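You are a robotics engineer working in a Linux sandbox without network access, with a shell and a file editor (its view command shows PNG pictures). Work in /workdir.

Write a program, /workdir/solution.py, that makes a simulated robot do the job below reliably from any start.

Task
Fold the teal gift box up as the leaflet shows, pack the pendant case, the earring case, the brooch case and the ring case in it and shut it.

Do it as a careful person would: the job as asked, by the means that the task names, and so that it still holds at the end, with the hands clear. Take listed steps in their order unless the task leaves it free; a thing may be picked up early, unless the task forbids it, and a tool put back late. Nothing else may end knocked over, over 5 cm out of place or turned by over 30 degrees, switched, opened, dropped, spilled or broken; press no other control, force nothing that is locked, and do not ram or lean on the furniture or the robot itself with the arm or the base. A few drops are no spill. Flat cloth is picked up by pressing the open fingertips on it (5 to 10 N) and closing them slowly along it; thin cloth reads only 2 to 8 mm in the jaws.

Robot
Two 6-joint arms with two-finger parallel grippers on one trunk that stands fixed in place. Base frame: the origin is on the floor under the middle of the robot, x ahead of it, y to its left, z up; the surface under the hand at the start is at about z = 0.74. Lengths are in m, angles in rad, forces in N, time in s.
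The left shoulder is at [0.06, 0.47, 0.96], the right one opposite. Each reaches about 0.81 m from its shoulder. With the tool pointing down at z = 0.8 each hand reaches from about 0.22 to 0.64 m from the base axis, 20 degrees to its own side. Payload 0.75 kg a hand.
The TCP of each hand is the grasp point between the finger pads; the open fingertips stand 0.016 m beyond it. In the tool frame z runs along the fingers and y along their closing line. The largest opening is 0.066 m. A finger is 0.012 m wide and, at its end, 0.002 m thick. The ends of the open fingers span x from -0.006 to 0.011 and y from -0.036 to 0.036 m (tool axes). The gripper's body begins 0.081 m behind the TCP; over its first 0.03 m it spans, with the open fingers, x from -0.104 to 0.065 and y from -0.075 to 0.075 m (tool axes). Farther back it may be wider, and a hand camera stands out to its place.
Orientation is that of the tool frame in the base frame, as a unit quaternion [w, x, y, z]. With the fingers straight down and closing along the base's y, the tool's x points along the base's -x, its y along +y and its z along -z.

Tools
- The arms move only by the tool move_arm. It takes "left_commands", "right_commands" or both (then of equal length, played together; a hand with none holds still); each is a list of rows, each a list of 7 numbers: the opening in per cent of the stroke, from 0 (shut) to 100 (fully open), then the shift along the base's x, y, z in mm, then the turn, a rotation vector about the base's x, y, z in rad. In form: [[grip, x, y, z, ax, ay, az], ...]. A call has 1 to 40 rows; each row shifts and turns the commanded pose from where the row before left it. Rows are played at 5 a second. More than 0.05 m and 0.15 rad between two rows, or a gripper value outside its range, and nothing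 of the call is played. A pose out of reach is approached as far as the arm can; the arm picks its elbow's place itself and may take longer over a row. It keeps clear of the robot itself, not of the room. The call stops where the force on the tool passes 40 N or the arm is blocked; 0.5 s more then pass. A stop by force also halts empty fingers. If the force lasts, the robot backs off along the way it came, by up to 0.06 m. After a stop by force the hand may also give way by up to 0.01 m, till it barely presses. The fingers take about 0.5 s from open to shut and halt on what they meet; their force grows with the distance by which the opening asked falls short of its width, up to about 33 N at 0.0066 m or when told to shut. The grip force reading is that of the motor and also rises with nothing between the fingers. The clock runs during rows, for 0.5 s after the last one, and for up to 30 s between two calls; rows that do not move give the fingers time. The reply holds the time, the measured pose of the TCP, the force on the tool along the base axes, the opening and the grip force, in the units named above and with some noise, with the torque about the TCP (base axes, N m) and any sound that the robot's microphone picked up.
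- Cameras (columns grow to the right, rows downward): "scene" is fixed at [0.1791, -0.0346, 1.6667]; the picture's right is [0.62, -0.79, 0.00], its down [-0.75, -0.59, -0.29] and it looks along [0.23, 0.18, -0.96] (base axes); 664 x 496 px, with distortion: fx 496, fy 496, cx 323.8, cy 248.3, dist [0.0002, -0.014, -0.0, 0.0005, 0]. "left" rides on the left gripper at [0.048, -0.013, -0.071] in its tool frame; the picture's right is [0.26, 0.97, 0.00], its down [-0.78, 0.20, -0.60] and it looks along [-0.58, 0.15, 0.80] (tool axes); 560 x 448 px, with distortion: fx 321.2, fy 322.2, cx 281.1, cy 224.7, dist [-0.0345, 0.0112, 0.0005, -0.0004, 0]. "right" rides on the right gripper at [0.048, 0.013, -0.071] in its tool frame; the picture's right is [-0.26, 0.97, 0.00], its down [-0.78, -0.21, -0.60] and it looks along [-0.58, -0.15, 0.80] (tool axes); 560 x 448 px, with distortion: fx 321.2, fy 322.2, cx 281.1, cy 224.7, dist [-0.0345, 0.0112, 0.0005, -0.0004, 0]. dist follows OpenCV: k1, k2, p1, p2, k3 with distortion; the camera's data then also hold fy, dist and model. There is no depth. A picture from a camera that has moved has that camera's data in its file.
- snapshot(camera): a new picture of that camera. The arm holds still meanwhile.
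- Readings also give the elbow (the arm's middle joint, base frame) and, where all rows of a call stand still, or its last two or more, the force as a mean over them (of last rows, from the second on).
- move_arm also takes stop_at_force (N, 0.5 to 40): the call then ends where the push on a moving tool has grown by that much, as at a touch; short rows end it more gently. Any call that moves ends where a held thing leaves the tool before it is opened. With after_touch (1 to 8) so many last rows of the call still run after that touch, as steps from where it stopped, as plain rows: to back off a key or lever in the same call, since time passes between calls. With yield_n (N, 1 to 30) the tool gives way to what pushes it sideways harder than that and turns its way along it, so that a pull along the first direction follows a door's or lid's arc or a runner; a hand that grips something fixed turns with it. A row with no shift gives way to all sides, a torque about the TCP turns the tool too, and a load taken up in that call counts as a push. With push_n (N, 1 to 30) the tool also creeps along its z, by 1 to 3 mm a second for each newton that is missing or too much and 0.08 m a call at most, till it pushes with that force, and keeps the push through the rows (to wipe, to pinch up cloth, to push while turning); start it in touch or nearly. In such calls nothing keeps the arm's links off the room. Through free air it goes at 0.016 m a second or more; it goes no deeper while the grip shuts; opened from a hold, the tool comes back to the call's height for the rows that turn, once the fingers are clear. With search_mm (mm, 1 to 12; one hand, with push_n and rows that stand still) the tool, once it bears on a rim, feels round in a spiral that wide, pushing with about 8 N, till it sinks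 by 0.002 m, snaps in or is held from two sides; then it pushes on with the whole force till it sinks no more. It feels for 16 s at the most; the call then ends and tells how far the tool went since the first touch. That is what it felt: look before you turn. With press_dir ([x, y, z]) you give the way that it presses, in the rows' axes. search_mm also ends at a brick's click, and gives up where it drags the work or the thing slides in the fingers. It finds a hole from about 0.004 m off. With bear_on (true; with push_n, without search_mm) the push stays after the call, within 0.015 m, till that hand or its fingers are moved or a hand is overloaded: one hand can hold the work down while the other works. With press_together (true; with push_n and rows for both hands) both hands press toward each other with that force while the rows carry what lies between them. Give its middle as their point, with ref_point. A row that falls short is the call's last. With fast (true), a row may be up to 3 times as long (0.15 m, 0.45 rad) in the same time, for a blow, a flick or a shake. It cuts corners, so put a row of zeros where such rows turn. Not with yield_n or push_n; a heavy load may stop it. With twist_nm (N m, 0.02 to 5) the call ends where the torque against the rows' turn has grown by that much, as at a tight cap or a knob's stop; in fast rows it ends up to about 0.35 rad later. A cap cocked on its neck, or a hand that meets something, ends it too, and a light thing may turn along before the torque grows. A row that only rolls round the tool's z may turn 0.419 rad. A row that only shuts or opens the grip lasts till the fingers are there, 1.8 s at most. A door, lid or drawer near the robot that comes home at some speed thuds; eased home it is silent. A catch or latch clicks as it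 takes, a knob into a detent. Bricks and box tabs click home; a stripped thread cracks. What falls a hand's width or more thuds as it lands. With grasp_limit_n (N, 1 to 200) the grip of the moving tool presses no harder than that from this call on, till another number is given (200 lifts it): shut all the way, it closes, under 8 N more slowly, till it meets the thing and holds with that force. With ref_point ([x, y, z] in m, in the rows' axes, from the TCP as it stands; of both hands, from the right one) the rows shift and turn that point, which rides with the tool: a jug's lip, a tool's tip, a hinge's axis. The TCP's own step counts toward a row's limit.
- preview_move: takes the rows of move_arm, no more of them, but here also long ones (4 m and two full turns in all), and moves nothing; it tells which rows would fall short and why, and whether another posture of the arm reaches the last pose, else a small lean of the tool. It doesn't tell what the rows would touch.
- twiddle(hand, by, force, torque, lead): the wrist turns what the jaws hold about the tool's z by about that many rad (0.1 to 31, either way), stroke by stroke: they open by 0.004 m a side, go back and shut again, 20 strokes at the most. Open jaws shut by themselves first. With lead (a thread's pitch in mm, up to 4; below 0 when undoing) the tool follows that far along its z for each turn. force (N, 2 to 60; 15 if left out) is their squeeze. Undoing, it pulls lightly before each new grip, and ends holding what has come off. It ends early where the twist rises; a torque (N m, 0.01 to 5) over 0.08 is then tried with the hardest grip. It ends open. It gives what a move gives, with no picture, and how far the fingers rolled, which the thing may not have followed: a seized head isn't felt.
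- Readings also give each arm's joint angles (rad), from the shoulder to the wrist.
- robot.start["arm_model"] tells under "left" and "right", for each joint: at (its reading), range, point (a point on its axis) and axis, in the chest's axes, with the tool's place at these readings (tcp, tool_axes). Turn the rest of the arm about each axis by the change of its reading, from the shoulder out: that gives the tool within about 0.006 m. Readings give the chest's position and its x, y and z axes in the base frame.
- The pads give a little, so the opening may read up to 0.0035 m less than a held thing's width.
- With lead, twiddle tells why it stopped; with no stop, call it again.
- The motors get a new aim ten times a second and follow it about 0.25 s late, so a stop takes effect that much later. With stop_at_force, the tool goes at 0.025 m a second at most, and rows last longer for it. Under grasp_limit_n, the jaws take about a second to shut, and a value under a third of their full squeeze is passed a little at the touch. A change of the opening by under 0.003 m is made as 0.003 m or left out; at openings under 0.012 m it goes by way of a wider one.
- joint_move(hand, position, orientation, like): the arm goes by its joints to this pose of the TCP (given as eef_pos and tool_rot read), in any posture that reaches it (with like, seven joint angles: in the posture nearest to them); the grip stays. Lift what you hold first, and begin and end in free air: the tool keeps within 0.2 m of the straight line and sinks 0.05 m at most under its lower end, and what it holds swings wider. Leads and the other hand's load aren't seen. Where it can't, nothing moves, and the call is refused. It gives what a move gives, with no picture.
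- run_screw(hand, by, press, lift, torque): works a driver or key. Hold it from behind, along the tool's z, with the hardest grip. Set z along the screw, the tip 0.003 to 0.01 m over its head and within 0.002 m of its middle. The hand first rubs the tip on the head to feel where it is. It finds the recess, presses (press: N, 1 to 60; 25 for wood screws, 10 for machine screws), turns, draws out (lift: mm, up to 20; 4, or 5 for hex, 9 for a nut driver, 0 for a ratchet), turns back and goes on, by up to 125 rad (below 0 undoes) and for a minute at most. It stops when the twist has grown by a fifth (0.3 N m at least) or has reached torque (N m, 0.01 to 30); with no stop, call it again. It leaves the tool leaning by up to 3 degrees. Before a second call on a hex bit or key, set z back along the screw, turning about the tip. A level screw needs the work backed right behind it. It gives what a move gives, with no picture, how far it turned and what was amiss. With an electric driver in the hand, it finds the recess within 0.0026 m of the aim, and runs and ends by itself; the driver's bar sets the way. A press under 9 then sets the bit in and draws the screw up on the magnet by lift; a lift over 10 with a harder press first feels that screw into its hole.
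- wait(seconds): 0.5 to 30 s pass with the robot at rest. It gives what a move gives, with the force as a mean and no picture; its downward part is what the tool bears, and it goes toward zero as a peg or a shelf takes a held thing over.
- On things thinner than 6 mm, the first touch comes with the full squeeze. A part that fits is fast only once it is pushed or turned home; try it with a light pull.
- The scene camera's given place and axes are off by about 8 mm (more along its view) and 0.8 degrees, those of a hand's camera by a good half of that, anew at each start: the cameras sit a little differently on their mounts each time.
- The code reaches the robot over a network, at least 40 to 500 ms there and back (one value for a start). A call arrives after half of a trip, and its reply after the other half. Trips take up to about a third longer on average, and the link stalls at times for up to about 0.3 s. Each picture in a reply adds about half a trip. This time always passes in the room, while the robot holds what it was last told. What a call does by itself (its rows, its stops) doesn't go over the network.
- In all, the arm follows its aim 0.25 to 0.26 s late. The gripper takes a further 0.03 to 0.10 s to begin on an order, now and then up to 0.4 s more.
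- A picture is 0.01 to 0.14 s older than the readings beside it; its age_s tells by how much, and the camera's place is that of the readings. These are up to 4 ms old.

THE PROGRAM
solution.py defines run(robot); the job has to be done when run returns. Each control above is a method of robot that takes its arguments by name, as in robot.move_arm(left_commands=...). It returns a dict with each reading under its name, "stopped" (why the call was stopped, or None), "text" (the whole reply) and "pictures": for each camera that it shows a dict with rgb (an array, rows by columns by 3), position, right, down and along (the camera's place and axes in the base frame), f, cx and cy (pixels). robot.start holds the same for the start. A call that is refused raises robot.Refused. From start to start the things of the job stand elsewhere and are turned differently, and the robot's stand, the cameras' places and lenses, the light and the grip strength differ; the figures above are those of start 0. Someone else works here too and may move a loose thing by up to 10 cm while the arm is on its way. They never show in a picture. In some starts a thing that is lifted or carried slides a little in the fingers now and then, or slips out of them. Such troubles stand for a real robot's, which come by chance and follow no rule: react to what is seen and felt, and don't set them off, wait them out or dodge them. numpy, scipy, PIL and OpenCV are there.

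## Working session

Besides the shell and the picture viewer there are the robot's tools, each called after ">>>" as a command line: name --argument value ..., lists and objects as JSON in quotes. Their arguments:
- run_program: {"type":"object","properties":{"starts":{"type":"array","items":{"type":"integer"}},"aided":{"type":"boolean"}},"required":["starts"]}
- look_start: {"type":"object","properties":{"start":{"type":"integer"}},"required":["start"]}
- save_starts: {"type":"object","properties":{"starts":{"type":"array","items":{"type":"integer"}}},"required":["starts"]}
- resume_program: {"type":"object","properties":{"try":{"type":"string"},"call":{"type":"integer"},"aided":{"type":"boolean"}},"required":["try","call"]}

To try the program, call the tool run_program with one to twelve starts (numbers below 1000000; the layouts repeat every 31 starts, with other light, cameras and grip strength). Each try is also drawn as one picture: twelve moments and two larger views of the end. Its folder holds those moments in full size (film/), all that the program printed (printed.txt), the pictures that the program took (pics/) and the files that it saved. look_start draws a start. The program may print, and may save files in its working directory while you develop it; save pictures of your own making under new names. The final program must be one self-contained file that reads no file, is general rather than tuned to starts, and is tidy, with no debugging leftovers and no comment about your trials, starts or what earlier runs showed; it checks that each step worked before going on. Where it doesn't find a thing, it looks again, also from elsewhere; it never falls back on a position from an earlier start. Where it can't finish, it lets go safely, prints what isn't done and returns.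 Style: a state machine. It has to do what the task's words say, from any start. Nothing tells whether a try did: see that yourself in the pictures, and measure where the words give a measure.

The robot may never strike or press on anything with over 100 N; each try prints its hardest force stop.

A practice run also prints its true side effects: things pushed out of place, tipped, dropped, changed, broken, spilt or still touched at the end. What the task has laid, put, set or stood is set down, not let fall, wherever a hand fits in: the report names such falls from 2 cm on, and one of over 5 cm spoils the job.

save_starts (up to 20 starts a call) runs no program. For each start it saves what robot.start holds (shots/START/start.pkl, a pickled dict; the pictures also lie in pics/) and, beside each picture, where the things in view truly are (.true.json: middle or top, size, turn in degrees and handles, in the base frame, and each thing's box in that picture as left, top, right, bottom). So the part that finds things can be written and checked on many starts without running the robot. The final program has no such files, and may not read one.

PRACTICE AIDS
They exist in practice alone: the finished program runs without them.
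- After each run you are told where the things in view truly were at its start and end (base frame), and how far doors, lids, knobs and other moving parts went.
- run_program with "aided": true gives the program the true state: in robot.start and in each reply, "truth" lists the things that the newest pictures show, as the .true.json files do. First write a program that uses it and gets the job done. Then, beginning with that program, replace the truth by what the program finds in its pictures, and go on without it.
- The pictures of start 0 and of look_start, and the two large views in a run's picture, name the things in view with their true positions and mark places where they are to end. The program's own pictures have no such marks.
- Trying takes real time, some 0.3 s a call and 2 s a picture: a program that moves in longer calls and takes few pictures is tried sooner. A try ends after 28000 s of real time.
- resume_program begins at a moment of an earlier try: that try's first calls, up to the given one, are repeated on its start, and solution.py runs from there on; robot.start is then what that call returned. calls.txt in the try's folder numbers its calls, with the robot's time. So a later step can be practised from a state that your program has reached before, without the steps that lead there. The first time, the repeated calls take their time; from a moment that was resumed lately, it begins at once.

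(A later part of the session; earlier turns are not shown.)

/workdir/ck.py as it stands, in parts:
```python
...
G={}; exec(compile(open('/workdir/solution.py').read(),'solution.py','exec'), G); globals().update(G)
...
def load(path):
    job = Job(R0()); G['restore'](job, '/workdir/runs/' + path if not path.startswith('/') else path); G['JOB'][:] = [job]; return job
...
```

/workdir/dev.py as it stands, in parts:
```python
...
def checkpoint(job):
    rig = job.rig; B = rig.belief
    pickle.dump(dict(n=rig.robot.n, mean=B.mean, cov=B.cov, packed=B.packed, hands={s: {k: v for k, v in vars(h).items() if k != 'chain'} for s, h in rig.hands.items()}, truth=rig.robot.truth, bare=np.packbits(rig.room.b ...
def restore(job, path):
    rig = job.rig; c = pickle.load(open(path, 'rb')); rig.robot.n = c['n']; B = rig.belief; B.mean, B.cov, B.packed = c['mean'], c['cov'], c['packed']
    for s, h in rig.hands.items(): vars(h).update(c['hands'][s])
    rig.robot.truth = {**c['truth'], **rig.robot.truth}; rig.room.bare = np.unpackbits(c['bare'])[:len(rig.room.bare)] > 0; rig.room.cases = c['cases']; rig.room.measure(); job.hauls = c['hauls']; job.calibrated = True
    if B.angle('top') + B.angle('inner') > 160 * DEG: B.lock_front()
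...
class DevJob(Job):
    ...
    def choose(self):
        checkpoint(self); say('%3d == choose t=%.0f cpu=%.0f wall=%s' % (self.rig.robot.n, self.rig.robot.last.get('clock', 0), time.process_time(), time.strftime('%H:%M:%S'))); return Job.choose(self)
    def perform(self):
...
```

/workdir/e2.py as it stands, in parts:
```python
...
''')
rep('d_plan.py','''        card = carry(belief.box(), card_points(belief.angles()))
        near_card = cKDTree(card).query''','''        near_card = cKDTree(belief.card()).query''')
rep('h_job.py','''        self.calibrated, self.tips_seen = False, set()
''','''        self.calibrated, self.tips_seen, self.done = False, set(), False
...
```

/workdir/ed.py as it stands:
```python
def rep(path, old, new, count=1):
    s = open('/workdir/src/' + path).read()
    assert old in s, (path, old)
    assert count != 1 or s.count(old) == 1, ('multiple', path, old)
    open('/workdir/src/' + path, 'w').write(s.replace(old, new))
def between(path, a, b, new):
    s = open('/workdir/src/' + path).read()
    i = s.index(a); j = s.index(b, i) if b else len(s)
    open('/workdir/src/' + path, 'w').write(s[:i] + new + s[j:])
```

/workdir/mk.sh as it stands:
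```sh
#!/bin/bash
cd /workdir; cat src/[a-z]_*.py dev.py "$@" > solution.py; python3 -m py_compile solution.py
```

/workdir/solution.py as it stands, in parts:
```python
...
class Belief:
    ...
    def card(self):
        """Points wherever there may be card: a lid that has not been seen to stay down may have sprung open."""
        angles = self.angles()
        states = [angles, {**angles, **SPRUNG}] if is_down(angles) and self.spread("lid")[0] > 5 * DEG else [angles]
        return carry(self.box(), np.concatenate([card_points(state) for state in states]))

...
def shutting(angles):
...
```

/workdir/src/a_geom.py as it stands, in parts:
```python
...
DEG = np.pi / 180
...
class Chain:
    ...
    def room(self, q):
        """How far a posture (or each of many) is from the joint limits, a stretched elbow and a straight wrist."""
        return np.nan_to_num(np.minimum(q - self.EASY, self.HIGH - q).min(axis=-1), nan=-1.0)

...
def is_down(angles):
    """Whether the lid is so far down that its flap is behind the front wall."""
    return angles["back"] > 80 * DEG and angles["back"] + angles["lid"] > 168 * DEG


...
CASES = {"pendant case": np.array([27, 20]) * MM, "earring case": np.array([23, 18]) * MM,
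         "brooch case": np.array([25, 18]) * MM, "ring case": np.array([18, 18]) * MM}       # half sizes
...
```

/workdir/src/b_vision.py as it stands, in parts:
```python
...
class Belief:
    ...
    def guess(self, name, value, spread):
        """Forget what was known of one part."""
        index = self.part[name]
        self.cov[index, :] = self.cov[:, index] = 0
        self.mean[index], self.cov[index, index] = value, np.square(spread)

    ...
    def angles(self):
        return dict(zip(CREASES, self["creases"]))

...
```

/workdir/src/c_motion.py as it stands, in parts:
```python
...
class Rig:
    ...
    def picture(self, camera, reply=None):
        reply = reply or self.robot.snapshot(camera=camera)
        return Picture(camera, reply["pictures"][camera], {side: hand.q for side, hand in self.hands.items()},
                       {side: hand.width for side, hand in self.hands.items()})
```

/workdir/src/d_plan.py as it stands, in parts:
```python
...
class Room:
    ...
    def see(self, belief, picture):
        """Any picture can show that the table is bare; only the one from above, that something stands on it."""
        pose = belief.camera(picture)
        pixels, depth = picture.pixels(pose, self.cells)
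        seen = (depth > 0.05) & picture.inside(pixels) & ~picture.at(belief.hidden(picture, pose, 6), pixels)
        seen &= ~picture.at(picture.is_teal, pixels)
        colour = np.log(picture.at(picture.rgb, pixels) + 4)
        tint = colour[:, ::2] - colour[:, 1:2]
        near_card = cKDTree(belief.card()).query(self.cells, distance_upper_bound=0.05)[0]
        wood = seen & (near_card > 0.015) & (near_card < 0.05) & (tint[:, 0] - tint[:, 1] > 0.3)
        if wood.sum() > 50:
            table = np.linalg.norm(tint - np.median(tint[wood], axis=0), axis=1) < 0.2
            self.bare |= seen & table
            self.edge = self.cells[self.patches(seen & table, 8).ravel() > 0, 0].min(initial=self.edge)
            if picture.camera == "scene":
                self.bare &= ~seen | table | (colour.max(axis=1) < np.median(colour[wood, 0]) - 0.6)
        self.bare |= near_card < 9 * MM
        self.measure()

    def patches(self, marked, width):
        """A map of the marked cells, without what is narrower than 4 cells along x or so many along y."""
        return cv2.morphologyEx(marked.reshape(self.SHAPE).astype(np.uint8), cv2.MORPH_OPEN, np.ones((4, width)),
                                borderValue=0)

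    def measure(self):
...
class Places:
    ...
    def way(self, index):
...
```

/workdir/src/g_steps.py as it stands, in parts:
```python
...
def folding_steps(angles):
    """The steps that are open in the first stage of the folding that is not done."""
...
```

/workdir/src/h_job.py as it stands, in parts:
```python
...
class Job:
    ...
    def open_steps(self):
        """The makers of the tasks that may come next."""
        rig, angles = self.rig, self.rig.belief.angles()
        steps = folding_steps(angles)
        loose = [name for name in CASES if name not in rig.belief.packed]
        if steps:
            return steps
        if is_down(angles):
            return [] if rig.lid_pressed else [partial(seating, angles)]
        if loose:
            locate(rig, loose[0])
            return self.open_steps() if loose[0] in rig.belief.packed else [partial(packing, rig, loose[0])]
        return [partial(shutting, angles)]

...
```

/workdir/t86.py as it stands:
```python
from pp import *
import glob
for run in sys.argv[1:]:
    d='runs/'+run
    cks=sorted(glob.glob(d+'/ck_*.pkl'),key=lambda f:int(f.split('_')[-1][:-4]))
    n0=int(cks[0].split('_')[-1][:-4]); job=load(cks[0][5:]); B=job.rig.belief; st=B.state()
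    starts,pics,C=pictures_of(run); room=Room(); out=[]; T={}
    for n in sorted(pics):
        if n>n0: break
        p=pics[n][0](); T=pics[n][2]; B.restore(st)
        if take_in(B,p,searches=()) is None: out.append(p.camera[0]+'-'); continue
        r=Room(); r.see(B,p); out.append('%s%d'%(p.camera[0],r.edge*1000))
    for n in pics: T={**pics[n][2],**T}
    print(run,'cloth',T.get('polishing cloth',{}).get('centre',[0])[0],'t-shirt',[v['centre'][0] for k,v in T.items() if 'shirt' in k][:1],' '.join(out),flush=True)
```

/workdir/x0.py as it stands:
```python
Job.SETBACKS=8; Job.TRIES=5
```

```bash
cd /workdir; sed -i "s/cases=rig.room.cases, hauls/edge=rig.room.edge, cases=rig.room.cases, hauls/; s/rig.room.cases = c\['cases'\]; rig.room.measure()/rig.room.cases = c['cases']; rig.room.edge = c.get('edge', 0.19); rig.room.measure()/; s/== choose t=%.0f cpu=%.0f wall=%s' % (self.rig.robot.n,/== choose edge=%.0f t=%.0f cpu=%.0f wall=%s' % (self.rig.robot.n, self.rig.room.edge * 1000,/" dev.py; ./mk.sh x0.py; sed -i 's/if take_in(B,p/if _take_in(B,p/' t86.py
(python3 t86.py 087_start70 087_start59 087_start48 087_start50 087_start52 087_start55 > o1.txt 2>&1 &  python3 t86.py 087_start57 087_start62 087_start66 087_start67 087_start71 087_start77 > o2.txt 2>&1; wait); cat o1.txt o2.txt; ls -d runs/08[0-4]_start* | tr '\n' ' '
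```

```text
Traceback (most recent call last):
  File "/workdir/t86.py", line 11, in <module>
    if _take_in(B,p,searches=()) is None: out.append(p.camera[0]+'-'); continue
       ^^^^^^^^
NameError: name '_take_in' is not defined. Did you mean: 'take_in'?
Traceback (most recent call last):
  File "/workdir/t86.py", line 11, in <module>
    if _take_in(B,p,searches=()) is None: out.append(p.camera[0]+'-'); continue
       ^^^^^^^^
NameError: name '_take_in' is not defined. Did you mean: 'take_in'?
runs/080_start10 runs/080_start11 runs/080_start16 runs/080_start18 runs/080_start19 runs/080_start20 runs/080_start21 runs/080_start22 runs/080_start23 runs/080_start25 runs/080_start27 runs/080_start29 runs/081_start10 runs/081_start11 runs/081_start16 runs/081_start18 runs/081_start20 runs/081_start21 runs/081_start22 runs/081_start23 runs/081_start29 runs/081_start30 runs/081_start32 runs/081_start38 runs/082_start38 runs/083_start38 runs/084_start62 runs/084_start64 runs/084_start65 runs/084_start66 runs/084_start67 runs/084_start68 runs/084_start70 runs/084_start71 runs/084_start74 runs/084_start75 runs/084_start76 runs/084_start77 
```

```bash
cd /workdir; sed -i "s/if _take_in(B,p/if G['_take_in'](B,p/" t86.py
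(python3 t86.py 087_start70 087_start59 087_start48 087_start50 087_start52 087_start55 080_start10 080_start11 080_start16 080_start18 080_start20 080_start22 > o1.txt 2>&1 &  python3 t86.py 087_start57 087_start62 087_start66 087_start67 087_start71 087_start77 080_start23 080_start25 080_start27 080_start29 081_start30 084_start74 > o2.txt 2>&1; wait); cat o1.txt o2.txt
```

```text
087_start70 cloth 0.558 t-shirt [0.528] r300 r300 r300 r350 r300 l300 l295 l310 l300 l350 s325
087_start59 cloth 0.558 t-shirt [0.528] r300 r305 r300 r350 r300 l300 l350 l300 l300 l305 s275
087_start48 cloth 0.508 t-shirt [0.478] r250 r250 r250 r270 r260 l250 l250 l350 l350 l350 s270
087_start50 cloth 0.408 t-shirt [0.378] r240 r210 r255 r205 r215 l210 l350 l240 l215 l240 s-
087_start52 cloth 0.508 t-shirt [0.478] r260 r255 r350 r315 r280 l250 l250 l250 l255 l330 s245
087_start55 cloth 0.458 t-shirt [0.428] r245 r350 r280 r215 r220 l210 l350 l220 l210 l245 s305
080_start10 cloth 0.508 t-shirt [0.478] r250 r250 r275 r265 r250 l250 l245 l250 l275 l350 s270
080_start11 cloth 0.508 t-shirt [0.478] r260 r250 r285 r265 r250 l250 l250 l245 l280 l320 s245
080_start16 cloth 0.458 t-shirt [0.428] r255 r205 r255 r275 r285 l350 l220 l230 l220 l210 s210
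080_start18 cloth 0.508 t-shirt [0.472] r250 r250 r250 r295 r260 l255 l260 l350 l310 l350 s275
080_start20 cloth 0.458 t-shirt [0.428] r250 r205 r350 r275 r280 l220 l230 l225 l330 l220 s200
080_start22 cloth 0.458 t-shirt [] r220 r200 r215 r305 r305 l240 l255 l310 l210 l350 s325
087_start57 cloth 0.458 t-shirt [0.428] l275 r- s350 r225 r205 r260 r195 r245 l210 l240 l205 l245 l350 s350 s350 r235 l- r280
087_start62 cloth 0.408 t-shirt [0.372] r240 r210 r260 r210 r215 l210 l275 l260 l225 l310 s-
087_start66 cloth 0.408 t-shirt [0.372] r240 r250 r210 r200 r350 l205 l250 l230 l220 l255 s-
087_start67 cloth 0.458 t-shirt [0.428] r215 r195 r265 r210 r220 l200 l305 l245 l335 l240 s200
087_start71 cloth 0.458 t-shirt [0.428] r235 r340 r285 r280 r350 l230 l350 l230 l275 l220 s310 s310 r200
087_start77 cloth 0.458 t-shirt [0.428] r235 r240 r350 r270 r350 l245 l320 l235 l245 l215 s200
080_start23 cloth 0.458 t-shirt [0.428] r265 r215 r255 r315 r270 l205 l350 l225 l270 l275 s200
080_start25 cloth 0.458 t-shirt [0.428] r245 r200 r250 r230 r255 l215 l225 l220 l225 l350 s255
080_start27 cloth 0.458 t-shirt [0.428] r240 r240 r195 r235 r205 l210 l225 l205 l215 l245 s200
080_start29 cloth 0.508 t-shirt [0.478] r255 r250 r325 r270 r265 l250 l245 l240 l270 l350 s235
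081_start30 cloth 0.408 t-shirt [0.378] r240 r210 r240 r260 r205 l205 l235 l215 l205 l350 s215
084_start74 cloth 0.508 t-shirt [0.478] r350 r270 r245 r270 r270 l245 l245 l245 l245 l350 s-
```

```bash
cd /workdir; python3 - <<'E'
from ed import *
rep('d_plan.py','''            self.edge = self.cells[self.patches(seen & table, 8).ravel() > 0, 0].min(initial=self.edge)
            if picture.camera == "scene":
                self.bare &= ~seen | table | (colour.max(axis=1) < np.median(colour[wood, 0]) - 0.6)
''','''            if picture.camera == "scene":
                self.bare &= ~seen | table | (colour.max(axis=1) < np.median(colour[wood, 0]) - 0.6)
            else:
                self.edge = self.cells[self.patches(seen & table, 8).ravel() > 0, 0].min(initial=self.edge)
''')
E
./mk.sh x0.py; cat > t87.py <<'E'
from ck import *
import glob
for arg in sys.argv[1:]:
    run,edge=arg.split(':'); d='runs/'+run; place=None; last=None; hauls=0
    for f in sorted(glob.glob(d+'/ck_*.pkl'),key=lambda f:int(f.split('_')[-1][:-4])):
        job=load(f[5:]); rig=job.rig; B=rig.belief
        if job.hauls: continue
        if place is not None: B.guess('place',place,[1e-3]*3)
        rig.room.edge=float(edge); rig.room.measure(); ang=B.angles()
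        steps=folding_steps(ang); loose=[n for n in CASES if n not in B.packed]
        if not steps:
            if is_down(ang): break
            steps=[partial(packing,rig,loose[0])] if loose else [partial(shutting,ang)]
        t=time.time()
        try: P,way=G['_plan_any'](rig,steps,0.05)
        except Trouble as e: print(run,f.split('_')[-1],'TROUBLE',e,B['place'],flush=True); continue
        place=way[-1] if way else B['place'].copy(); hauls+=bool(way)
        print(run[4:],f.split('_')[-1][:-4],P.task.name,P.side[0],'%.2f'%P.score,len(way),(place*(1000,1000,1/DEG)).round(),'%.0fs'%(time.time()-t),flush=True)
    print(run,'hauls',hauls)
E
ls -d runs/0[5-8]*_start{8,28,39,70,59} 2>/dev/null | tr '\n' ' '; (python3 t87.py 084_start70:0.30 > o1.txt 2>&1 & python3 t87.py 087_start59:0.30 > o2.txt 2>&1; wait); cat o1.txt o2.txt
```

```text
runs/070_start28 runs/070_start8 runs/072_start28 runs/072_start8 runs/073_start28 runs/073_start8 runs/074_start28 runs/074_start8 runs/076_start8 runs/084_start70 runs/087_start59 runs/087_start70 start70 29 lift the left side l 0.30 0 [442. 127. -56.] 0s
start70 49 fold the left side up l 0.27 0 [442. 127. -56.] 1s
start70 68 lift the right side l 0.28 4 [382. 187. -96.] 1s
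start70 97 fold the right side up r 0.24 0 [382. 187. -96.] 1s
start70 116 fold the left back ear in l 0.25 0 [382. 187. -96.] 4s
start70 140 fold the left front ear in l 0.26 5 [457. 112. -76.] 7s
start70 166 fold the right front ear in r 0.19 0 [457. 112. -76.] 1s
start70 195 fold the right back ear in l 0.24 7 [367. 127.  -6.] 2s
start70 226 lift the inner l 0.21 0 [367. 127.  -6.] 0s
start70 250 fold the front up r 0.35 0 [367. 127.  -6.] 1s
start70 269 crease the inner wall l 0.25 5 [442. 157. -56.] 1s
start70 280 fold the inner wall down r 0.05 5 [412.  82. -56.] 5s
start70 348 lift the flap l 0.06 0 [412.  82. -56.] 1s
start70 372 lift the left wing l 0.07 0 [412.  82. -56.] 0s
start70 395 lift the flap l 0.07 0 [412.  82. -56.] 2s
start70 417 lift the right wing l 0.18 7 [427.  37.  14.] 12s
start70 453 fold the right wing up l 0.16 0 [427.  37.  14.] 3s
start70 472 fold the left wing up r 0.25 8 [547.  82.  94.] 10s
start70 492 fold the left wing up r 0.39 0 [547.  82.  94.] 1s
start70 538 raise the back wall l 0.12 12 [367.  52. -26.] 3s
start70 576 pack the pendant case r 0.28 0 [367.  52. -26.] 0s
start70 598 pack the earring case r 0.28 0 [367.  52. -26.] 0s
start70 620 pack the brooch case r 0.22 0 [367.  52. -26.] 0s
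start70 676 shut the lid l 0.26 0 [367.  52. -26.] 0s
084_start70 hauls 8
start59 29 lift the left side l 0.34 0 [433. 134. -65.] 0s
start59 51 fold the left side up l 0.28 0 [433. 134. -65.] 1s
start59 72 lift the right side l 0.31 3 [388. 179. -95.] 2s
start59 105 fold the right side up r 0.25 0 [388. 179. -95.] 1s
start59 127 fold the left back ear in l 0.27 0 [388. 179. -95.] 4s
start59 154 fold the left back ear in l 0.27 0 [388. 179. -95.] 2s
start59 182 fold the right back ear in l 0.24 7 [358. 179. -25.] 5s
start59 213 fold the right back ear in l 0.37 0 [358. 179. -25.] 1s
start59 246 lift the inner l 0.37 1 [373. 179. -15.] 1s
start59 273 fold the front up r 0.29 0 [373. 179. -15.] 1s
start59 299 crease the inner wall l 0.16 0 [373. 179. -15.] 0s
start59 316 fold the inner wall down r 0.03 7 [418.  74. -55.] 5s
start59 372 lift the flap l 0.06 0 [418.  74. -55.] 1s
start59 397 lift the flap l 0.05 0 [418.  74. -55.] 2s
start59 428 lift the flap l 0.05 0 [418.  74. -55.] 3s
start59 448 fold the flap up l 0.18 8 [358. -46.  -5.] 17s
start59 482 fold the right wing up l 0.06 0 [358. -46.  -5.] 1s
start59 504 fold the flap up l 0.32 0 [358. -46.  -5.] 1s
start59 534 raise the back wall l 0.27 6 [373.  44. -55.] 4s
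start59 572 pack the pendant case r 0.28 0 [373.  44. -55.] 0s
start59 595 pack the earring case r -0.18 1 [358.  29. -65.] 0s
start59 633 pack the brooch case r 0.32 0 [358.  29. -65.] 0s
start59 659 pack the ring case r 0.25 0 [358.  29. -65.] 0s
087_start59 698.pkl TROUBLE no hand finds a way to pack the pendant case [ 0.4  0.  -1.1]
087_start59 715.pkl TROUBLE no hand finds a way to pack the pendant case [ 0.4  0.  -1.1]
087_start59 732.pkl TROUBLE no hand finds a way to pack the pendant case [ 0.4  0.  -1.1]
087_start59 746.pkl TROUBLE no hand finds a way to pack the pendant case [ 0.4  0.  -1.1]
087_start59 760.pkl TROUBLE no hand finds a way to pack the pendant case [ 0.4  0.  -1.1]
087_start59 hauls 7
```

```bash
cd /workdir; (python3 t87.py 087_start48:0.25 087_start52:0.25 081_start10:0.25 081_start11:0.25 087_start50:0.205 087_start55:0.21 087_start57:0.2 > o1.txt 2>&1 & python3 t87.py 081_start18:0.25 081_start29:0.245 084_start74:0.245 087_start62:0.21 087_start66:0.2 087_start71:0.2 087_start77:0.215 > o2.txt 2>&1; wait); cat o1.txt o2.txt | awk '/TROUBLE|hauls|shut|inner wall down/ || /[lr] -0/'
```

```text
start48 320 fold the inner wall down r 0.06 3 [397. 116. -71.] 7s
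start48 738 shut the lid l 0.30 0 [337.  86.  -1.] 0s
087_start48 hauls 9
start52 293 fold the inner wall down r 0.09 0 [443.  79. -57.] 2s
start52 629 shut the lid l 0.20 0 [338.  79. -17.] 0s
087_start52 688.pkl TROUBLE no hand finds a way to fold the flap up [ 0.3  0.1 -0.3]
087_start52 hauls 5
start10 265 fold the inner wall down r 0.05 7 [404.  75. -66.] 6s
start10 605 shut the lid l 0.25 0 [344.  45. -26.] 0s
081_start10 hauls 9
start11 267 fold the inner wall down r 0.09 0 [437.  94. -64.] 2s
start11 651 shut the lid l 0.21 5 [347. -11. -24.] 1s
081_start11 hauls 8
start50 316 fold the inner wall down r -0.37 8 [380. 189. -78.] 9s
start50 725 shut the lid l 0.20 6 [335. 174.   2.] 1s
087_start50 hauls 11
start55 334 fold the inner wall down r 0.03 8 [408.  79. -69.] 6s
start55 741 shut the lid l 0.20 0 [318.  49. -39.] 0s
087_start55 hauls 10
start57 319 fold the inner wall down r -0.10 8 [411. 145. -80.] 8s
start57 726 shut the lid l 0.29 0 [306. 100.   0.] 0s
087_start57 hauls 8
start18 314 fold the inner wall down r -0.11 2 [422. 178. -94.] 13s
start18 681 shut the lid l 0.18 8 [317. 163.   6.] 1s
081_start18 hauls 11
start29 270 fold the inner wall down r 0.06 7 [421.  73. -87.] 6s
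start29 325 fold the inner wall down r 0.18 0 [421.  73. -87.] 2s
```

```bash
cd /workdir; tail -n 12 o2.txt; ps aux | grep t87 | head -n 3; cat o1.txt o2.txt | awk '{t=$NF+0; if (t>14) print}' | head -n 30
```

```text
start29 597 pack the pendant case l 0.29 0 [316. 118. -77.] 0s
Traceback (most recent call last):
  File "/workdir/t87.py", line 15, in <module>
    try: P,way=G['_plan_any'](rig,steps,0.05)
               ~~~~~~~~~~~~~~^^^^^^^^^^^^^^^^
  File "solution.py", line 1469, in plan_any
    tasks.append(make())
                 ~~~~^^
  File "solution.py", line 2339, in packing
    belief, angles, case = rig.belief, rig.belief.angles(), placed(rig.room.cases[name])
                                                                   ~~~~~~~~~~~~~~^^^^^^
KeyError: 'earring case'
agent    19810  0.0  0.0   4320  2640 ?        S    07:33   0:00 grep t87
start48 439 fold the flap up r 0.17 12 [ 307.  266. -171.] 23s
start52 408 fold the right wing up l 0.20 7 [428.  19.  43.] 23s
start10 404 fold the left wing up l 0.16 5 [314. 120. -86.] 23s
start11 412 fold the left wing up l 0.18 5 [317.  64. -84.] 29s
start11 441 fold the flap up l 0.19 7 [317. -41. -24.] 18s
start50 439 fold the left wing up l 0.05 10 [ 305.  369. -158.] 19s
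start55 478 fold the left wing up l 0.21 5 [288.  79. -89.] 27s
start57 456 fold the left wing up l 0.12 6 [276. 175. -90.] 18s
start18 461 fold the flap up r 0.05 13 [ 332.  358. -184.] 21s
start29 460 fold the left wing up l 0.19 4 [301.  88. -87.] 24s
```

```bash
cd /workdir; python3 - <<'E'
from ed import *
rep('h_job.py','''        steps = folding_steps(angles)
        loose = [name for name in CASES if name not in rig.belief.packed]
        if steps:
            return steps
        if is_down(angles):
            return [] if rig.lid_pressed else [partial(seating, angles)]
''','''        steps = folding_steps(angles)
        loose = [name for name in CASES if name not in rig.belief.packed]
        if is_down(angles) and not loose:
            return [] if rig.lid_pressed else [partial(seating, angles)]
        if steps:
            return steps
''')
E
sed -n '/def open_steps/,/def choose/p' src/h_job.py; grep -n "688\|68[0-9] " runs/087_start52/log.txt | tail -n 8 | cut -c1-250; sed -n '/^688/,$p' runs/087_start52/log.txt | cut -c1-250; cat x0.py; ./mk.sh x0.py; python3 -m pyflakes solution.py 2>/dev/null | head; python3 -c "
from ck import *
j=load('087_start59/ck_760.pkl'); print(len(shutting(j.rig.belief.angles()).holds[0]), j.rig.belief.card().shape)"
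```

```text
    def open_steps(self):
        """The makers of the tasks that may come next."""
        rig, angles = self.rig, self.rig.belief.angles()
        steps = folding_steps(angles)
        loose = [name for name in CASES if name not in rig.belief.packed]
        if is_down(angles) and not loose:
            return [] if rig.lid_pressed else [partial(seating, angles)]
        if steps:
            return steps
        if loose:
            locate(rig, loose[0])
            return self.open_steps() if loose[0] in rig.belief.packed else [partial(packing, rig, loose[0])]
        return [partial(shutting, angles)]

    def choose(self):
184:293 == choose t=684 cpu=50 wall=06:40:38
432:681  look r ok 145/159 B 328 -31 y-38.4 lid 95 bk 87 flap 87 ['lid 90(0,0) bk 90(35,0) flap 72(0,0)'] | T 324 -32 741 y-38 t0 bk 87? lid 95 flap 84 Lw 93 Rw 100 
433:683  look l ok 138/152 B 328 -31 y-38.3 lid 95 bk 89 flap 87 ['lid 90(0,0) bk 90(47,0) flap 54(0,0)'] | T 324 -32 741 y-38 t0 bk 87 lid 95 flap 84 Lw 93 Rw 100 
434:686  look r ok 123/123 B 327 -31 y-38.3 lid 95 bk 87 flap 87 ['lid 95(0,0) bk 89(29,0) flap 87(0,0)'] | T 324 -32 741 y-38 t0 bk 87 lid 95 flap 84 Lw 93 Rw 100 
435:688  look s ok 170/213 B 327 -31 y-38.3 lid 98 bk 89 flap 18 ['lid 96(2,0) bk 90(17,0) flap 18(3,3)'] | T 324 -32 741 y-38 t0 bk 87 lid 95 flap 84 Lw 93 Rw 100 OFF [('flap', 18, '84')]
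436:688 == choose t=1578 cpu=202 wall=07:00:18
437:688 TROUBLE no hand finds a way to fold the flap up
688  look s ok 170/213 B 327 -31 y-38.3 lid 98 bk 89 flap 18 ['lid 96(2,0) bk 90(17,0) flap 18(3,3)'] | T 324 -32 741 y-38 t0 bk 87 lid 95 flap 84 Lw 93 Rw 100 OFF [('flap', 18, '84')]
688 == choose t=1578 cpu=202 wall=07:00:18
688 TROUBLE no hand finds a way to fold the flap up
696  look s ok 175/210 B 327 -30 y-38.2   | T 324 -32 741 y-38 t0 bk 87 lid 95 flap 84 Lw 93 Rw 100 OFF [('flap', 18, '84')]
698  look l ok 170/181 B 327 -30 y-38.2 lid 97 bk 88 flap 28 ['lid 90(0,0) bk 90(40,0) flap 54(0,3)'] | T 324 -32 741 y-38 t0 bk 87 lid 95 flap 84 Lw 93 Rw 100 OFF [('flap', 28, '84')]
701  look r ok 150/163 B 327 -31 y-38.3 lid 97 bk 87 flap 72 ['lid 90(0,0) bk 90(42,0) flap 72(0,13)'] | T 324 -32 741 y-38 t0 bk 87 lid 95 flap 84 Lw 93 Rw 100 OFF [('flap', 72, '84')]
701 == choose t=1605 cpu=207 wall=07:00:50
END 702 {} ['no hand finds a way to fold the flap up'] Ls 90 Rs 91 LF 90? RF 90? LB 89? RB 89? fr 89 top 85 in 94 bk 87 lid 95 Lw 93 Rw 100 flap 84
Job.SETBACKS=8; Job.TRIES=5
16 (1696, 3)
```

>>> run_program --starts '[39,90,101,121,43,41,60,42,81,69,96,63]' --aided true

```text
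start 39: the program ran to its end; ended at 1830 s after 785 calls; force stops 0; side effects: none; picture: runs/088_start39/film.png
truly, at the start (base frame, m): teal gift box middle [0.439, 0.128, 0.741], turned -56.0 degrees; pendant case middle [0.464, -0.211, 0.752], turned 92.0 degrees; teal gift box inside top [0.44, 0.128, 0.743], turned -56.0 degrees; earring case middle [0.466, -0.129, 0.752], turned 82.0 degrees; brooch case middle [0.384, -0.209, 0.752], turned 85.0 degrees; ring case middle [0.386, -0.127, 0.752], turned 96.0 degrees; teal gift box front wall middle [0.367, 0.079, 0.741], turned to -0.0 degrees (shut 90.0, open 0.0); teal gift box wall top middle [0.347, 0.066, 0.741], turned to -0.0 degrees (shut 90.0, open 0.0); teal gift box inner wall middle [0.328, 0.054, 0.741], turned to 0.0 degrees (shut 90.0, open 0.0); teal gift box left front ear middle [0.307, 0.167, 0.741], turned to -0.0 degrees (shut 90.0, open 0.0); order tray middle [0.425, -0.17, 0.744], turned 88.0 degrees; teal gift box left side middle [0.38, 0.216, 0.741], turned to 0.0 degrees (shut 90.0, open 0.0); teal gift box right front ear middle [0.425, -0.01, 0.741], turned to -0.0 degrees (shut 90.0, open 0.0); teal gift box right side middle [0.498, 0.039, 0.741], turned to 0.0 degrees (shut 90.0, open 0.0); teal gift box back wall middle [0.511, 0.176, 0.741], turned to -0.0 degrees (shut 90.0, open 0.0); teal gift box left back ear middle [0.452, 0.264, 0.741], turned to 0.0 degrees (shut 90.0, open 0.0)
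truly, at the end (base frame, m): teal gift box middle [0.368, 0.063, 0.741], turned -14.0 degrees; teal gift box inside top [0.368, 0.065, 0.743], turned -14.0 degrees; folded work t-shirt middle [0.521, 0.542, 0.769], turned -89.0 degrees; folded work t-shirt middle [0.528, 0.534, 0.749], turned -92.0 degrees; polishing cloth middle [0.558, -0.447, 0.756], its own corners [[0.474, -0.413, 0.741], [0.454, -0.495, 0.742], [0.624, -0.445, 0.741], [0.595, -0.322, 0.741]], 32% lying open; order tray middle [0.425, -0.17, 0.744], turned 89.0 degrees; teal gift box back wall middle [0.384, 0.129, 0.762], turned to 87.0 degrees (shut 90.0, open 0.0); teal gift box left lid wing middle [0.291, 0.088, 0.765], turned to 95.1 degrees (shut 90.0, open 0.0); teal gift box left side middle [0.284, 0.085, 0.762], turned to 89.6 degrees (shut 90.0, open 0.0); teal gift box lid middle [0.369, 0.07, 0.78], turned to 94.7 degrees (shut 90.0, open 0.0); teal gift box right lid wing middle [0.446, 0.049, 0.765], turned to 98.3 degrees (shut 90.0, open 0.0); teal gift box right side middle [0.451, 0.042, 0.762], turned to 90.2 degrees (shut 90.0, open 0.0); teal gift box left front ear middle [0.292, 0.017, 0.762], turned to 89.5 degrees (shut 90.0, open 0.0); teal gift box wall top middle [0.352, 0.002, 0.782], turned to 87.6 degrees (shut 90.0, open 0.0); teal gift box front wall middle [0.351, -0.001, 0.762], turned to 89.2 degrees (shut 90.0, open 0.0); teal gift box lid flap middle [0.354, 0.01, 0.762], turned to 84.7 degrees (shut 90.0, open 0.0)
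truly, parts that move: teal gift box front wall turns from 90 (shut) to 0 (open) degrees: -0 at the start, -1.6 to 90.7 on the way, 89.2 at the end; teal gift box wall top turns from 90 (shut) to 0 (open) degrees: -0 at the start, -0.3 to 88.3 on the way, 87.6 at the end; teal gift box inner wall turns from 90 (shut) to 0 (open) degrees: 0 at the start, -1.2 to 123.3 on the way, 91.4 at the end; teal gift box left front ear turns from 90 (shut) to 0 (open) degrees: -0 at the start, -12 to 149.9 on the way, 89.5 at the end; teal gift box left side turns from 90 (shut) to 0 (open) degrees: 0 at the start, 0 to 142 on the way, 89.6 at the end; teal gift box right front ear turns from 90 (shut) to 0 (open) degrees: -0 at the start, -19.7 to 148.4 on the way, 89.5 at the end; teal gift box right side turns from 90 (shut) to 0 (open) degrees: 0 at the start, 0 to 143.1 on the way, 90.2 at the end; teal gift box back wall turns from 90 (shut) to 0 (open) degrees: -0 at the start, -0.4 to 90.6 on the way, 87 at the end
The box is folded, packed and shut.

start 90: the program ran to its end; ended at 1911 s after 804 calls; force stops 0; side effects: none; picture: runs/088_start90/film.png
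truly, at the start (base frame, m): teal gift box middle [0.427, 0.132, 0.741], turned -65.0 degrees; pendant case middle [0.609, -0.148, 0.752], turned 93.0 degrees; teal gift box inside top [0.429, 0.133, 0.743], turned -65.0 degrees; earring case middle [0.611, -0.066, 0.752], turned 83.0 degrees; brooch case middle [0.529, -0.146, 0.752], turned 86.0 degrees; ring case middle [0.531, -0.064, 0.752], turned 97.0 degrees; teal gift box front wall middle [0.349, 0.096, 0.741], turned to -0.0 degrees (shut 90.0, open 0.0); teal gift box wall top middle [0.327, 0.086, 0.741], turned to -0.0 degrees (shut 90.0, open 0.0); teal gift box inner wall middle [0.307, 0.076, 0.741], turned to -0.0 degrees (shut 90.0, open 0.0); teal gift box left front ear middle [0.303, 0.192, 0.741], turned to -0.0 degrees (shut 90.0, open 0.0); teal gift box right front ear middle [0.392, -0.001, 0.741], turned to -0.0 degrees (shut 90.0, open 0.0); teal gift box left side middle [0.382, 0.229, 0.741], turned to 0.0 degrees (shut 90.0, open 0.0); teal gift box right side middle [0.472, 0.036, 0.741], turned to 0.0 degrees (shut 90.0, open 0.0); teal gift box back wall middle [0.506, 0.169, 0.741], turned to -0.0 degrees (shut 90.0, open 0.0); teal gift box left back ear middle [0.461, 0.265, 0.741], turned to 0.0 degrees (shut 90.0, open 0.0); teal gift box right back ear middle [0.55, 0.072, 0.741], turned to 0.0 degrees (shut 90.0, open 0.0)
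truly, at the end (base frame, m): teal gift box middle [0.392, 0.059, 0.741], turned 13.0 degrees; polishing cloth middle [0.558, -0.397, 0.756], its own corners [[0.474, -0.363, 0.741], [0.454, -0.445, 0.742], [0.624, -0.395, 0.741], [0.595, -0.272, 0.741]], 32% lying open; folded work t-shirt middle [0.522, 0.591, 0.769], turned -89.0 degrees; folded work t-shirt middle [0.528, 0.584, 0.749], turned -92.0 degrees; teal gift box back wall middle [0.377, 0.125, 0.762], turned to 86.9 degrees (shut 90.0, open 0.0); teal gift box lid middle [0.39, 0.066, 0.781], turned to 93.4 degrees (shut 90.0, open 0.0); teal gift box right lid wing middle [0.468, 0.082, 0.767], turned to 100.5 degrees (shut 90.0, open 0.0); teal gift box left lid wing middle [0.312, 0.046, 0.766], turned to 95.8 degrees (shut 90.0, open 0.0); teal gift box right side middle [0.476, 0.079, 0.762], turned to 90.4 degrees (shut 90.0, open 0.0); teal gift box left side middle [0.307, 0.04, 0.762], turned to 89.6 degrees (shut 90.0, open 0.0); order tray middle [0.57, -0.107, 0.744], turned 89.0 degrees; teal gift box wall top middle [0.406, -0.003, 0.782], turned to 80.0 degrees (shut 90.0, open 0.0); teal gift box inner wall middle [0.405, 0.001, 0.763], turned to 98.9 degrees (shut 90.0, open 0.0); teal gift box front wall middle [0.407, -0.006, 0.762], turned to 89.3 degrees (shut 90.0, open 0.0)
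truly, parts that move: teal gift box front wall turns from 90 (shut) to 0 (open) degrees: -0 at the start, -3.1 to 90.7 on the way, 89.3 at the end; teal gift box wall top turns from 90 (shut) to 0 (open) degrees: -0 at the start, -0.4 to 81.1 on the way, 80 at the end; teal gift box inner wall turns from 90 (shut) to 0 (open) degrees: -0 at the start, -1.2 to 122.7 on the way, 98.9 at the end; teal gift box left front ear turns from 90 (shut) to 0 (open) degrees: -0 at the start, -9.2 to 150.6 on the way, 89.5 at the end; teal gift box right front ear turns from 90 (shut) to 0 (open) degrees: -0 at the start, -21.5 to 147.3 on the way, 89.5 at the end; teal gift box left side turns from 90 (shut) to 0 (open) degrees: 0 at the start, 0 to 140.7 on the way, 89.6 at the end; teal gift box right side turns from 90 (shut) to 0 (open) degrees: 0 at the start, 0 to 143.7 on the way, 90.4 at the end; teal gift box back wall turns from 90 (shut) to 0 (open) degrees: -0 at the start, -0.5 to 90.7 on the way, 86.9 at the end
The box is folded, packed and shut.

start 101: the program ran to its end; ended at 1628 s after 717 calls; force stops 0; side effects: none; picture: runs/088_start101/film.png
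truly, at the start (base frame, m): teal gift box middle [0.439, 0.128, 0.741], turned -56.0 degrees; pendant case middle [0.464, -0.211, 0.752], turned 92.0 degrees; teal gift box inside top [0.44, 0.128, 0.743], turned -56.0 degrees; earring case middle [0.466, -0.129, 0.752], turned 82.0 degrees; brooch case middle [0.384, -0.209, 0.752], turned 85.0 degrees; ring case middle [0.386, -0.127, 0.752], turned 96.0 degrees; teal gift box inner wall middle [0.328, 0.054, 0.741], turned to 0.0 degrees (shut 90.0, open 0.0); teal gift box wall top middle [0.347, 0.066, 0.741], turned to -0.0 degrees (shut 90.0, open 0.0); teal gift box front wall middle [0.367, 0.079, 0.741], turned to -0.0 degrees (shut 90.0, open 0.0); order tray middle [0.425, -0.17, 0.744], turned 88.0 degrees; teal gift box left front ear middle [0.307, 0.167, 0.741], turned to -0.0 degrees (shut 90.0, open 0.0); teal gift box right front ear middle [0.425, -0.01, 0.741], turned to -0.0 degrees (shut 90.0, open 0.0); teal gift box left side middle [0.38, 0.216, 0.741], turned to 0.0 degrees (shut 90.0, open 0.0); teal gift box right side middle [0.498, 0.039, 0.741], turned to 0.0 degrees (shut 90.0, open 0.0); teal gift box back wall middle [0.511, 0.176, 0.741], turned to -0.0 degrees (shut 90.0, open 0.0); teal gift box left back ear middle [0.452, 0.264, 0.741], turned to 0.0 degrees (shut 90.0, open 0.0)
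truly, at the end (base frame, m): teal gift box middle [0.362, 0.062, 0.741], turned -22.0 degrees; folded work t-shirt middle [0.521, 0.543, 0.769], turned -89.0 degrees; folded work t-shirt middle [0.528, 0.536, 0.749], turned -92.0 degrees; polishing cloth middle [0.558, -0.447, 0.756], its own corners [[0.474, -0.413, 0.741], [0.454, -0.495, 0.742], [0.624, -0.445, 0.741], [0.595, -0.322, 0.741]], 32% lying open; order tray middle [0.425, -0.17, 0.744], turned 89.0 degrees; teal gift box back wall middle [0.388, 0.125, 0.762], turned to 87.0 degrees (shut 90.0, open 0.0); teal gift box left lid wing middle [0.29, 0.098, 0.764], turned to 95.4 degrees (shut 90.0, open 0.0); teal gift box left side middle [0.282, 0.095, 0.762], turned to 89.6 degrees (shut 90.0, open 0.0); teal gift box lid middle [0.365, 0.069, 0.779], turned to 95.3 degrees (shut 90.0, open 0.0); teal gift box right side middle [0.442, 0.03, 0.762], turned to 91.6 degrees (shut 90.0, open 0.0); teal gift box wall top middle [0.339, 0.004, 0.782], turned to 79.6 degrees (shut 90.0, open 0.0); teal gift box inner wall middle [0.34, 0.007, 0.763], turned to 99.2 degrees (shut 90.0, open 0.0); teal gift box front wall middle [0.337, 0.001, 0.762], turned to 89.4 degrees (shut 90.0, open 0.0)
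truly, parts that move: teal gift box inner wall turns from 90 (shut) to 0 (open) degrees: 0 at the start, -1.2 to 124.4 on the way, 99.2 at the end; teal gift box wall top turns from 90 (shut) to 0 (open) degrees: -0 at the start, -0.2 to 81.9 on the way, 79.6 at the end; teal gift box front wall turns from 90 (shut) to 0 (open) degrees: -0 at the start, -1.7 to 90.8 on the way, 89.4 at the end; teal gift box left front ear turns from 90 (shut) to 0 (open) degrees: -0 at the start, -9.3 to 152 on the way, 89.5 at the end; teal gift box right front ear turns from 90 (shut) to 0 (open) degrees: -0 at the start, -20.5 to 143.9 on the way, 89.5 at the end; teal gift box left side turns from 90 (shut) to 0 (open) degrees: 0 at the start, 0 to 140.7 on the way, 89.6 at the end; teal gift box right side turns from 90 (shut) to 0 (open) degrees: 0 at the start, 0 to 143.3 on the way, 91.6 at the end; teal gift box back wall turns from 90 (shut) to 0 (open) degrees: -0 at the start, -1.3 to 90.6 on the way, 87 at the end
The box is folded, packed and shut.

start 121: the program ran to its end; ended at 1633 s after 758 calls; force stops 0; side effects: none; picture: runs/088_start121/film.png
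truly, at the start (base frame, m): teal gift box middle [0.427, 0.132, 0.741], turned -65.0 degrees; pendant case middle [0.609, -0.148, 0.752], turned 93.0 degrees; teal gift box inside top [0.429, 0.133, 0.743], turned -65.0 degrees; earring case middle [0.611, -0.066, 0.752], turned 83.0 degrees; brooch case middle [0.529, -0.146, 0.752], turned 86.0 degrees; ring case middle [0.531, -0.064, 0.752], turned 97.0 degrees; teal gift box front wall middle [0.349, 0.096, 0.741], turned to -0.0 degrees (shut 90.0, open 0.0); teal gift box wall top middle [0.327, 0.086, 0.741], turned to -0.0 degrees (shut 90.0, open 0.0); teal gift box inner wall middle [0.307, 0.076, 0.741], turned to -0.0 degrees (shut 90.0, open 0.0); teal gift box left front ear middle [0.303, 0.192, 0.741], turned to -0.0 degrees (shut 90.0, open 0.0); teal gift box right front ear middle [0.392, -0.001, 0.741], turned to -0.0 degrees (shut 90.0, open 0.0); teal gift box left side middle [0.382, 0.229, 0.741], turned to 0.0 degrees (shut 90.0, open 0.0); teal gift box right side middle [0.472, 0.035, 0.741], turned to 0.0 degrees (shut 90.0, open 0.0); teal gift box back wall middle [0.506, 0.169, 0.741], turned to -0.0 degrees (shut 90.0, open 0.0); teal gift box left back ear middle [0.461, 0.265, 0.741], turned to 0.0 degrees (shut 90.0, open 0.0); teal gift box right back ear middle [0.55, 0.072, 0.741], turned to 0.0 degrees (shut 90.0, open 0.0)
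truly, at the end (base frame, m): teal gift box middle [0.376, 0.065, 0.741], turned 8.0 degrees; teal gift box inside top [0.376, 0.067, 0.743], turned 8.0 degrees; polishing cloth middle [0.558, -0.397, 0.756], its own corners [[0.474, -0.363, 0.741], [0.454, -0.445, 0.742], [0.624, -0.395, 0.741], [0.595, -0.272, 0.741]], 32% lying open; folded work t-shirt middle [0.522, 0.591, 0.769], turned -89.0 degrees; folded work t-shirt middle [0.528, 0.583, 0.749], turned -91.0 degrees; teal gift box back wall middle [0.367, 0.132, 0.762], turned to 87.1 degrees (shut 90.0, open 0.0); teal gift box lid middle [0.375, 0.072, 0.779], turned to 95.6 degrees (shut 90.0, open 0.0); teal gift box left lid wing middle [0.296, 0.059, 0.764], turned to 95.4 degrees (shut 90.0, open 0.0); teal gift box right lid wing middle [0.454, 0.081, 0.764], turned to 100.1 degrees (shut 90.0, open 0.0); teal gift box left side middle [0.291, 0.053, 0.762], turned to 89.7 degrees (shut 90.0, open 0.0); teal gift box right side middle [0.462, 0.077, 0.762], turned to 89.8 degrees (shut 90.0, open 0.0); order tray middle [0.57, -0.107, 0.744], turned 89.0 degrees; teal gift box lid flap middle [0.384, 0.01, 0.76], turned to 83.9 degrees (shut 90.0, open 0.0); teal gift box wall top middle [0.386, 0.002, 0.782], turned to 80.0 degrees (shut 90.0, open 0.0); teal gift box inner wall middle [0.385, 0.006, 0.763], turned to 98.8 degrees (shut 90.0, open 0.0)
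truly, parts that move: teal gift box front wall turns from 90 (shut) to 0 (open) degrees: -0 at the start, -1 to 90.7 on the way, 89.3 at the end; teal gift box wall top turns from 90 (shut) to 0 (open) degrees: -0 at the start, -0 to 83 on the way, 80 at the end; teal gift box inner wall turns from 90 (shut) to 0 (open) degrees: -0 at the start, -1.3 to 122.8 on the way, 98.8 at the end; teal gift box left front ear turns from 90 (shut) to 0 (open) degrees: -0 at the start, -2.7 to 147.9 on the way, 89.5 at the end; teal gift box right front ear turns from 90 (shut) to 0 (open) degrees: -0 at the start, -17.2 to 143.2 on the way, 89.5 at the end; teal gift box left side turns from 90 (shut) to 0 (open) degrees: 0 at the start, 0 to 136.6 on the way, 89.7 at the end; teal gift box right side turns from 90 (shut) to 0 (open) degrees: 0 at the start, 0 to 142.1 on the way, 89.8 at the end; teal gift box back wall turns from 90 (shut) to 0 (open) degrees: -0 at the start, -0.5 to 90.6 on the way, 87.1 at the end
The box is folded, packed and shut.

start 43: the program ran to its end; ended at 1855 s after 797 calls; force stops 1, the hardest at 40 N; side effects: none; picture: runs/088_start43/film.png
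truly, at the start (base frame, m): teal gift box middle [0.38, 0.149, 0.741], turned 180.0 degrees; pendant case middle [0.4, -0.165, 0.752], turned -86.0 degrees; teal gift box inside top [0.38, 0.147, 0.743], turned 180.0 degrees; earring case middle [0.4, -0.247, 0.752], turned -96.0 degrees; brooch case middle [0.48, -0.165, 0.752], turned -93.0 degrees; ring case middle [0.48, -0.247, 0.752], turned -82.0 degrees; teal gift box back wall middle [0.379, 0.062, 0.741], turned to -0.0 degrees (shut 90.0, open 0.0); teal gift box right back ear middle [0.273, 0.063, 0.741], turned to 0.0 degrees (shut 90.0, open 0.0); teal gift box right side middle [0.273, 0.149, 0.741], turned to 0.0 degrees (shut 90.0, open 0.0); teal gift box lid middle [0.378, -0.02, 0.741], turned to 0.0 degrees (shut 90.0, open 0.0); teal gift box front wall middle [0.38, 0.235, 0.741], turned to -0.0 degrees (shut 90.0, open 0.0); order tray middle [0.44, -0.205, 0.744], turned -90.0 degrees; teal gift box right lid wing middle [0.282, -0.022, 0.741], turned to 0.0 degrees (shut 90.0, open 0.0); teal gift box left back ear middle [0.485, 0.062, 0.741], turned to 0.0 degrees (shut 90.0, open 0.0); teal gift box left side middle [0.486, 0.148, 0.741], turned to 0.0 degrees (shut 90.0, open 0.0); teal gift box right front ear middle [0.274, 0.237, 0.741], turned to -0.0 degrees (shut 90.0, open 0.0)
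truly, at the end (base frame, m): teal gift box inside top [0.341, 0.044, 0.743], turned -20.0 degrees; folded work t-shirt middle [0.472, 0.541, 0.769], turned -89.0 degrees; folded work t-shirt middle [0.478, 0.533, 0.749], turned -91.0 degrees; polishing cloth middle [0.508, -0.447, 0.756], its own corners [[0.424, -0.413, 0.741], [0.404, -0.495, 0.742], [0.574, -0.445, 0.741], [0.545, -0.322, 0.741]], 32% lying open; order tray middle [0.44, -0.205, 0.744], turned -90.0 degrees; teal gift box back wall middle [0.364, 0.105, 0.762], turned to 87.1 degrees (shut 90.0, open 0.0); teal gift box left lid wing middle [0.267, 0.075, 0.764], turned to 94.9 degrees (shut 90.0, open 0.0); teal gift box left side middle [0.26, 0.072, 0.762], turned to 89.7 degrees (shut 90.0, open 0.0); teal gift box lid middle [0.343, 0.049, 0.779], turned to 95.6 degrees (shut 90.0, open 0.0); teal gift box wall top middle [0.319, -0.018, 0.782], turned to 87.0 degrees (shut 90.0, open 0.0); teal gift box front wall middle [0.318, -0.021, 0.762], turned to 89.2 degrees (shut 90.0, open 0.0); teal gift box inner wall middle [0.32, -0.014, 0.762], turned to 92.0 degrees (shut 90.0, open 0.0); teal gift box lid flap middle [0.322, -0.01, 0.76], turned to 83.8 degrees (shut 90.0, open 0.0); teal gift box right side middle [0.422, 0.012, 0.762], turned to 91.0 degrees (shut 90.0, open 0.0)
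truly, parts that move: teal gift box back wall turns from 90 (shut) to 0 (open) degrees: -0 at the start, -1 to 90.6 on the way, 87.1 at the end; teal gift box right back ear turns from 90 (shut) to 0 (open) degrees: 0 at the start, -17 to 151.7 on the way, 89.4 at the end; teal gift box right side turns from 90 (shut) to 0 (open) degrees: 0 at the start, 0 to 142.1 on the way, 91 at the end; teal gift box lid turns from 90 (shut) to 0 (open) degrees: 0 at the start, -0.1 to 95.6 on the way, 95.6 at the end; teal gift box front wall turns from 90 (shut) to 0 (open) degrees: -0 at the start, -2.4 to 90.7 on the way, 89.2 at the end; teal gift box right lid wing turns from 90 (shut) to 0 (open) degrees: 0 at the start, 0 to 172 on the way, 100.6 at the end; teal gift box left back ear turns from 90 (shut) to 0 (open) degrees: 0 at the start, -0.9 to 152.8 on the way, 89.3 at the end; teal gift box left side turns from 90 (shut) to 0 (open) degrees: 0 at the start, 0 to 137.9 on the way, 89.7 at the end
The box is folded, packed and shut.

start 41: the program ran to its end; ended at 1660 s after 704 calls; force stops 0; side effects: none; picture: runs/088_start41/film.png
truly, at the start (base frame, m): teal gift box middle [0.371, 0.162, 0.741], turned -86.0 degrees; pendant case middle [0.456, -0.157, 0.752], turned -21.0 degrees; teal gift box inside top [0.373, 0.162, 0.743], turned -86.0 degrees; earring case middle [0.53, -0.192, 0.752], turned -31.0 degrees; brooch case middle [0.49, -0.085, 0.752], turned -28.0 degrees; ring case middle [0.564, -0.119, 0.752], turned -17.0 degrees; teal gift box front wall middle [0.285, 0.156, 0.741], turned to -0.0 degrees (shut 90.0, open 0.0); teal gift box right side middle [0.378, 0.056, 0.741], turned to 0.0 degrees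 (shut 90.0, open 0.0); teal gift box right front ear middle [0.291, 0.05, 0.741], turned to 0.0 degrees (shut 90.0, open 0.0); teal gift box back wall middle [0.458, 0.168, 0.741], turned to -0.0 degrees (shut 90.0, open 0.0); teal gift box right back ear middle [0.464, 0.062, 0.741], turned to 0.0 degrees (shut 90.0, open 0.0); teal gift box left side middle [0.364, 0.269, 0.741], turned to 0.0 degrees (shut 90.0, open 0.0); teal gift box left front ear middle [0.276, 0.263, 0.741], turned to 0.0 degrees (shut 90.0, open 0.0); teal gift box left back ear middle [0.45, 0.274, 0.741], turned to 0.0 degrees (shut 90.0, open 0.0); order tray middle [0.509, -0.138, 0.744], turned -25.0 degrees; teal gift box lid middle [0.539, 0.174, 0.741], turned to -0.0 degrees (shut 90.0, open 0.0)
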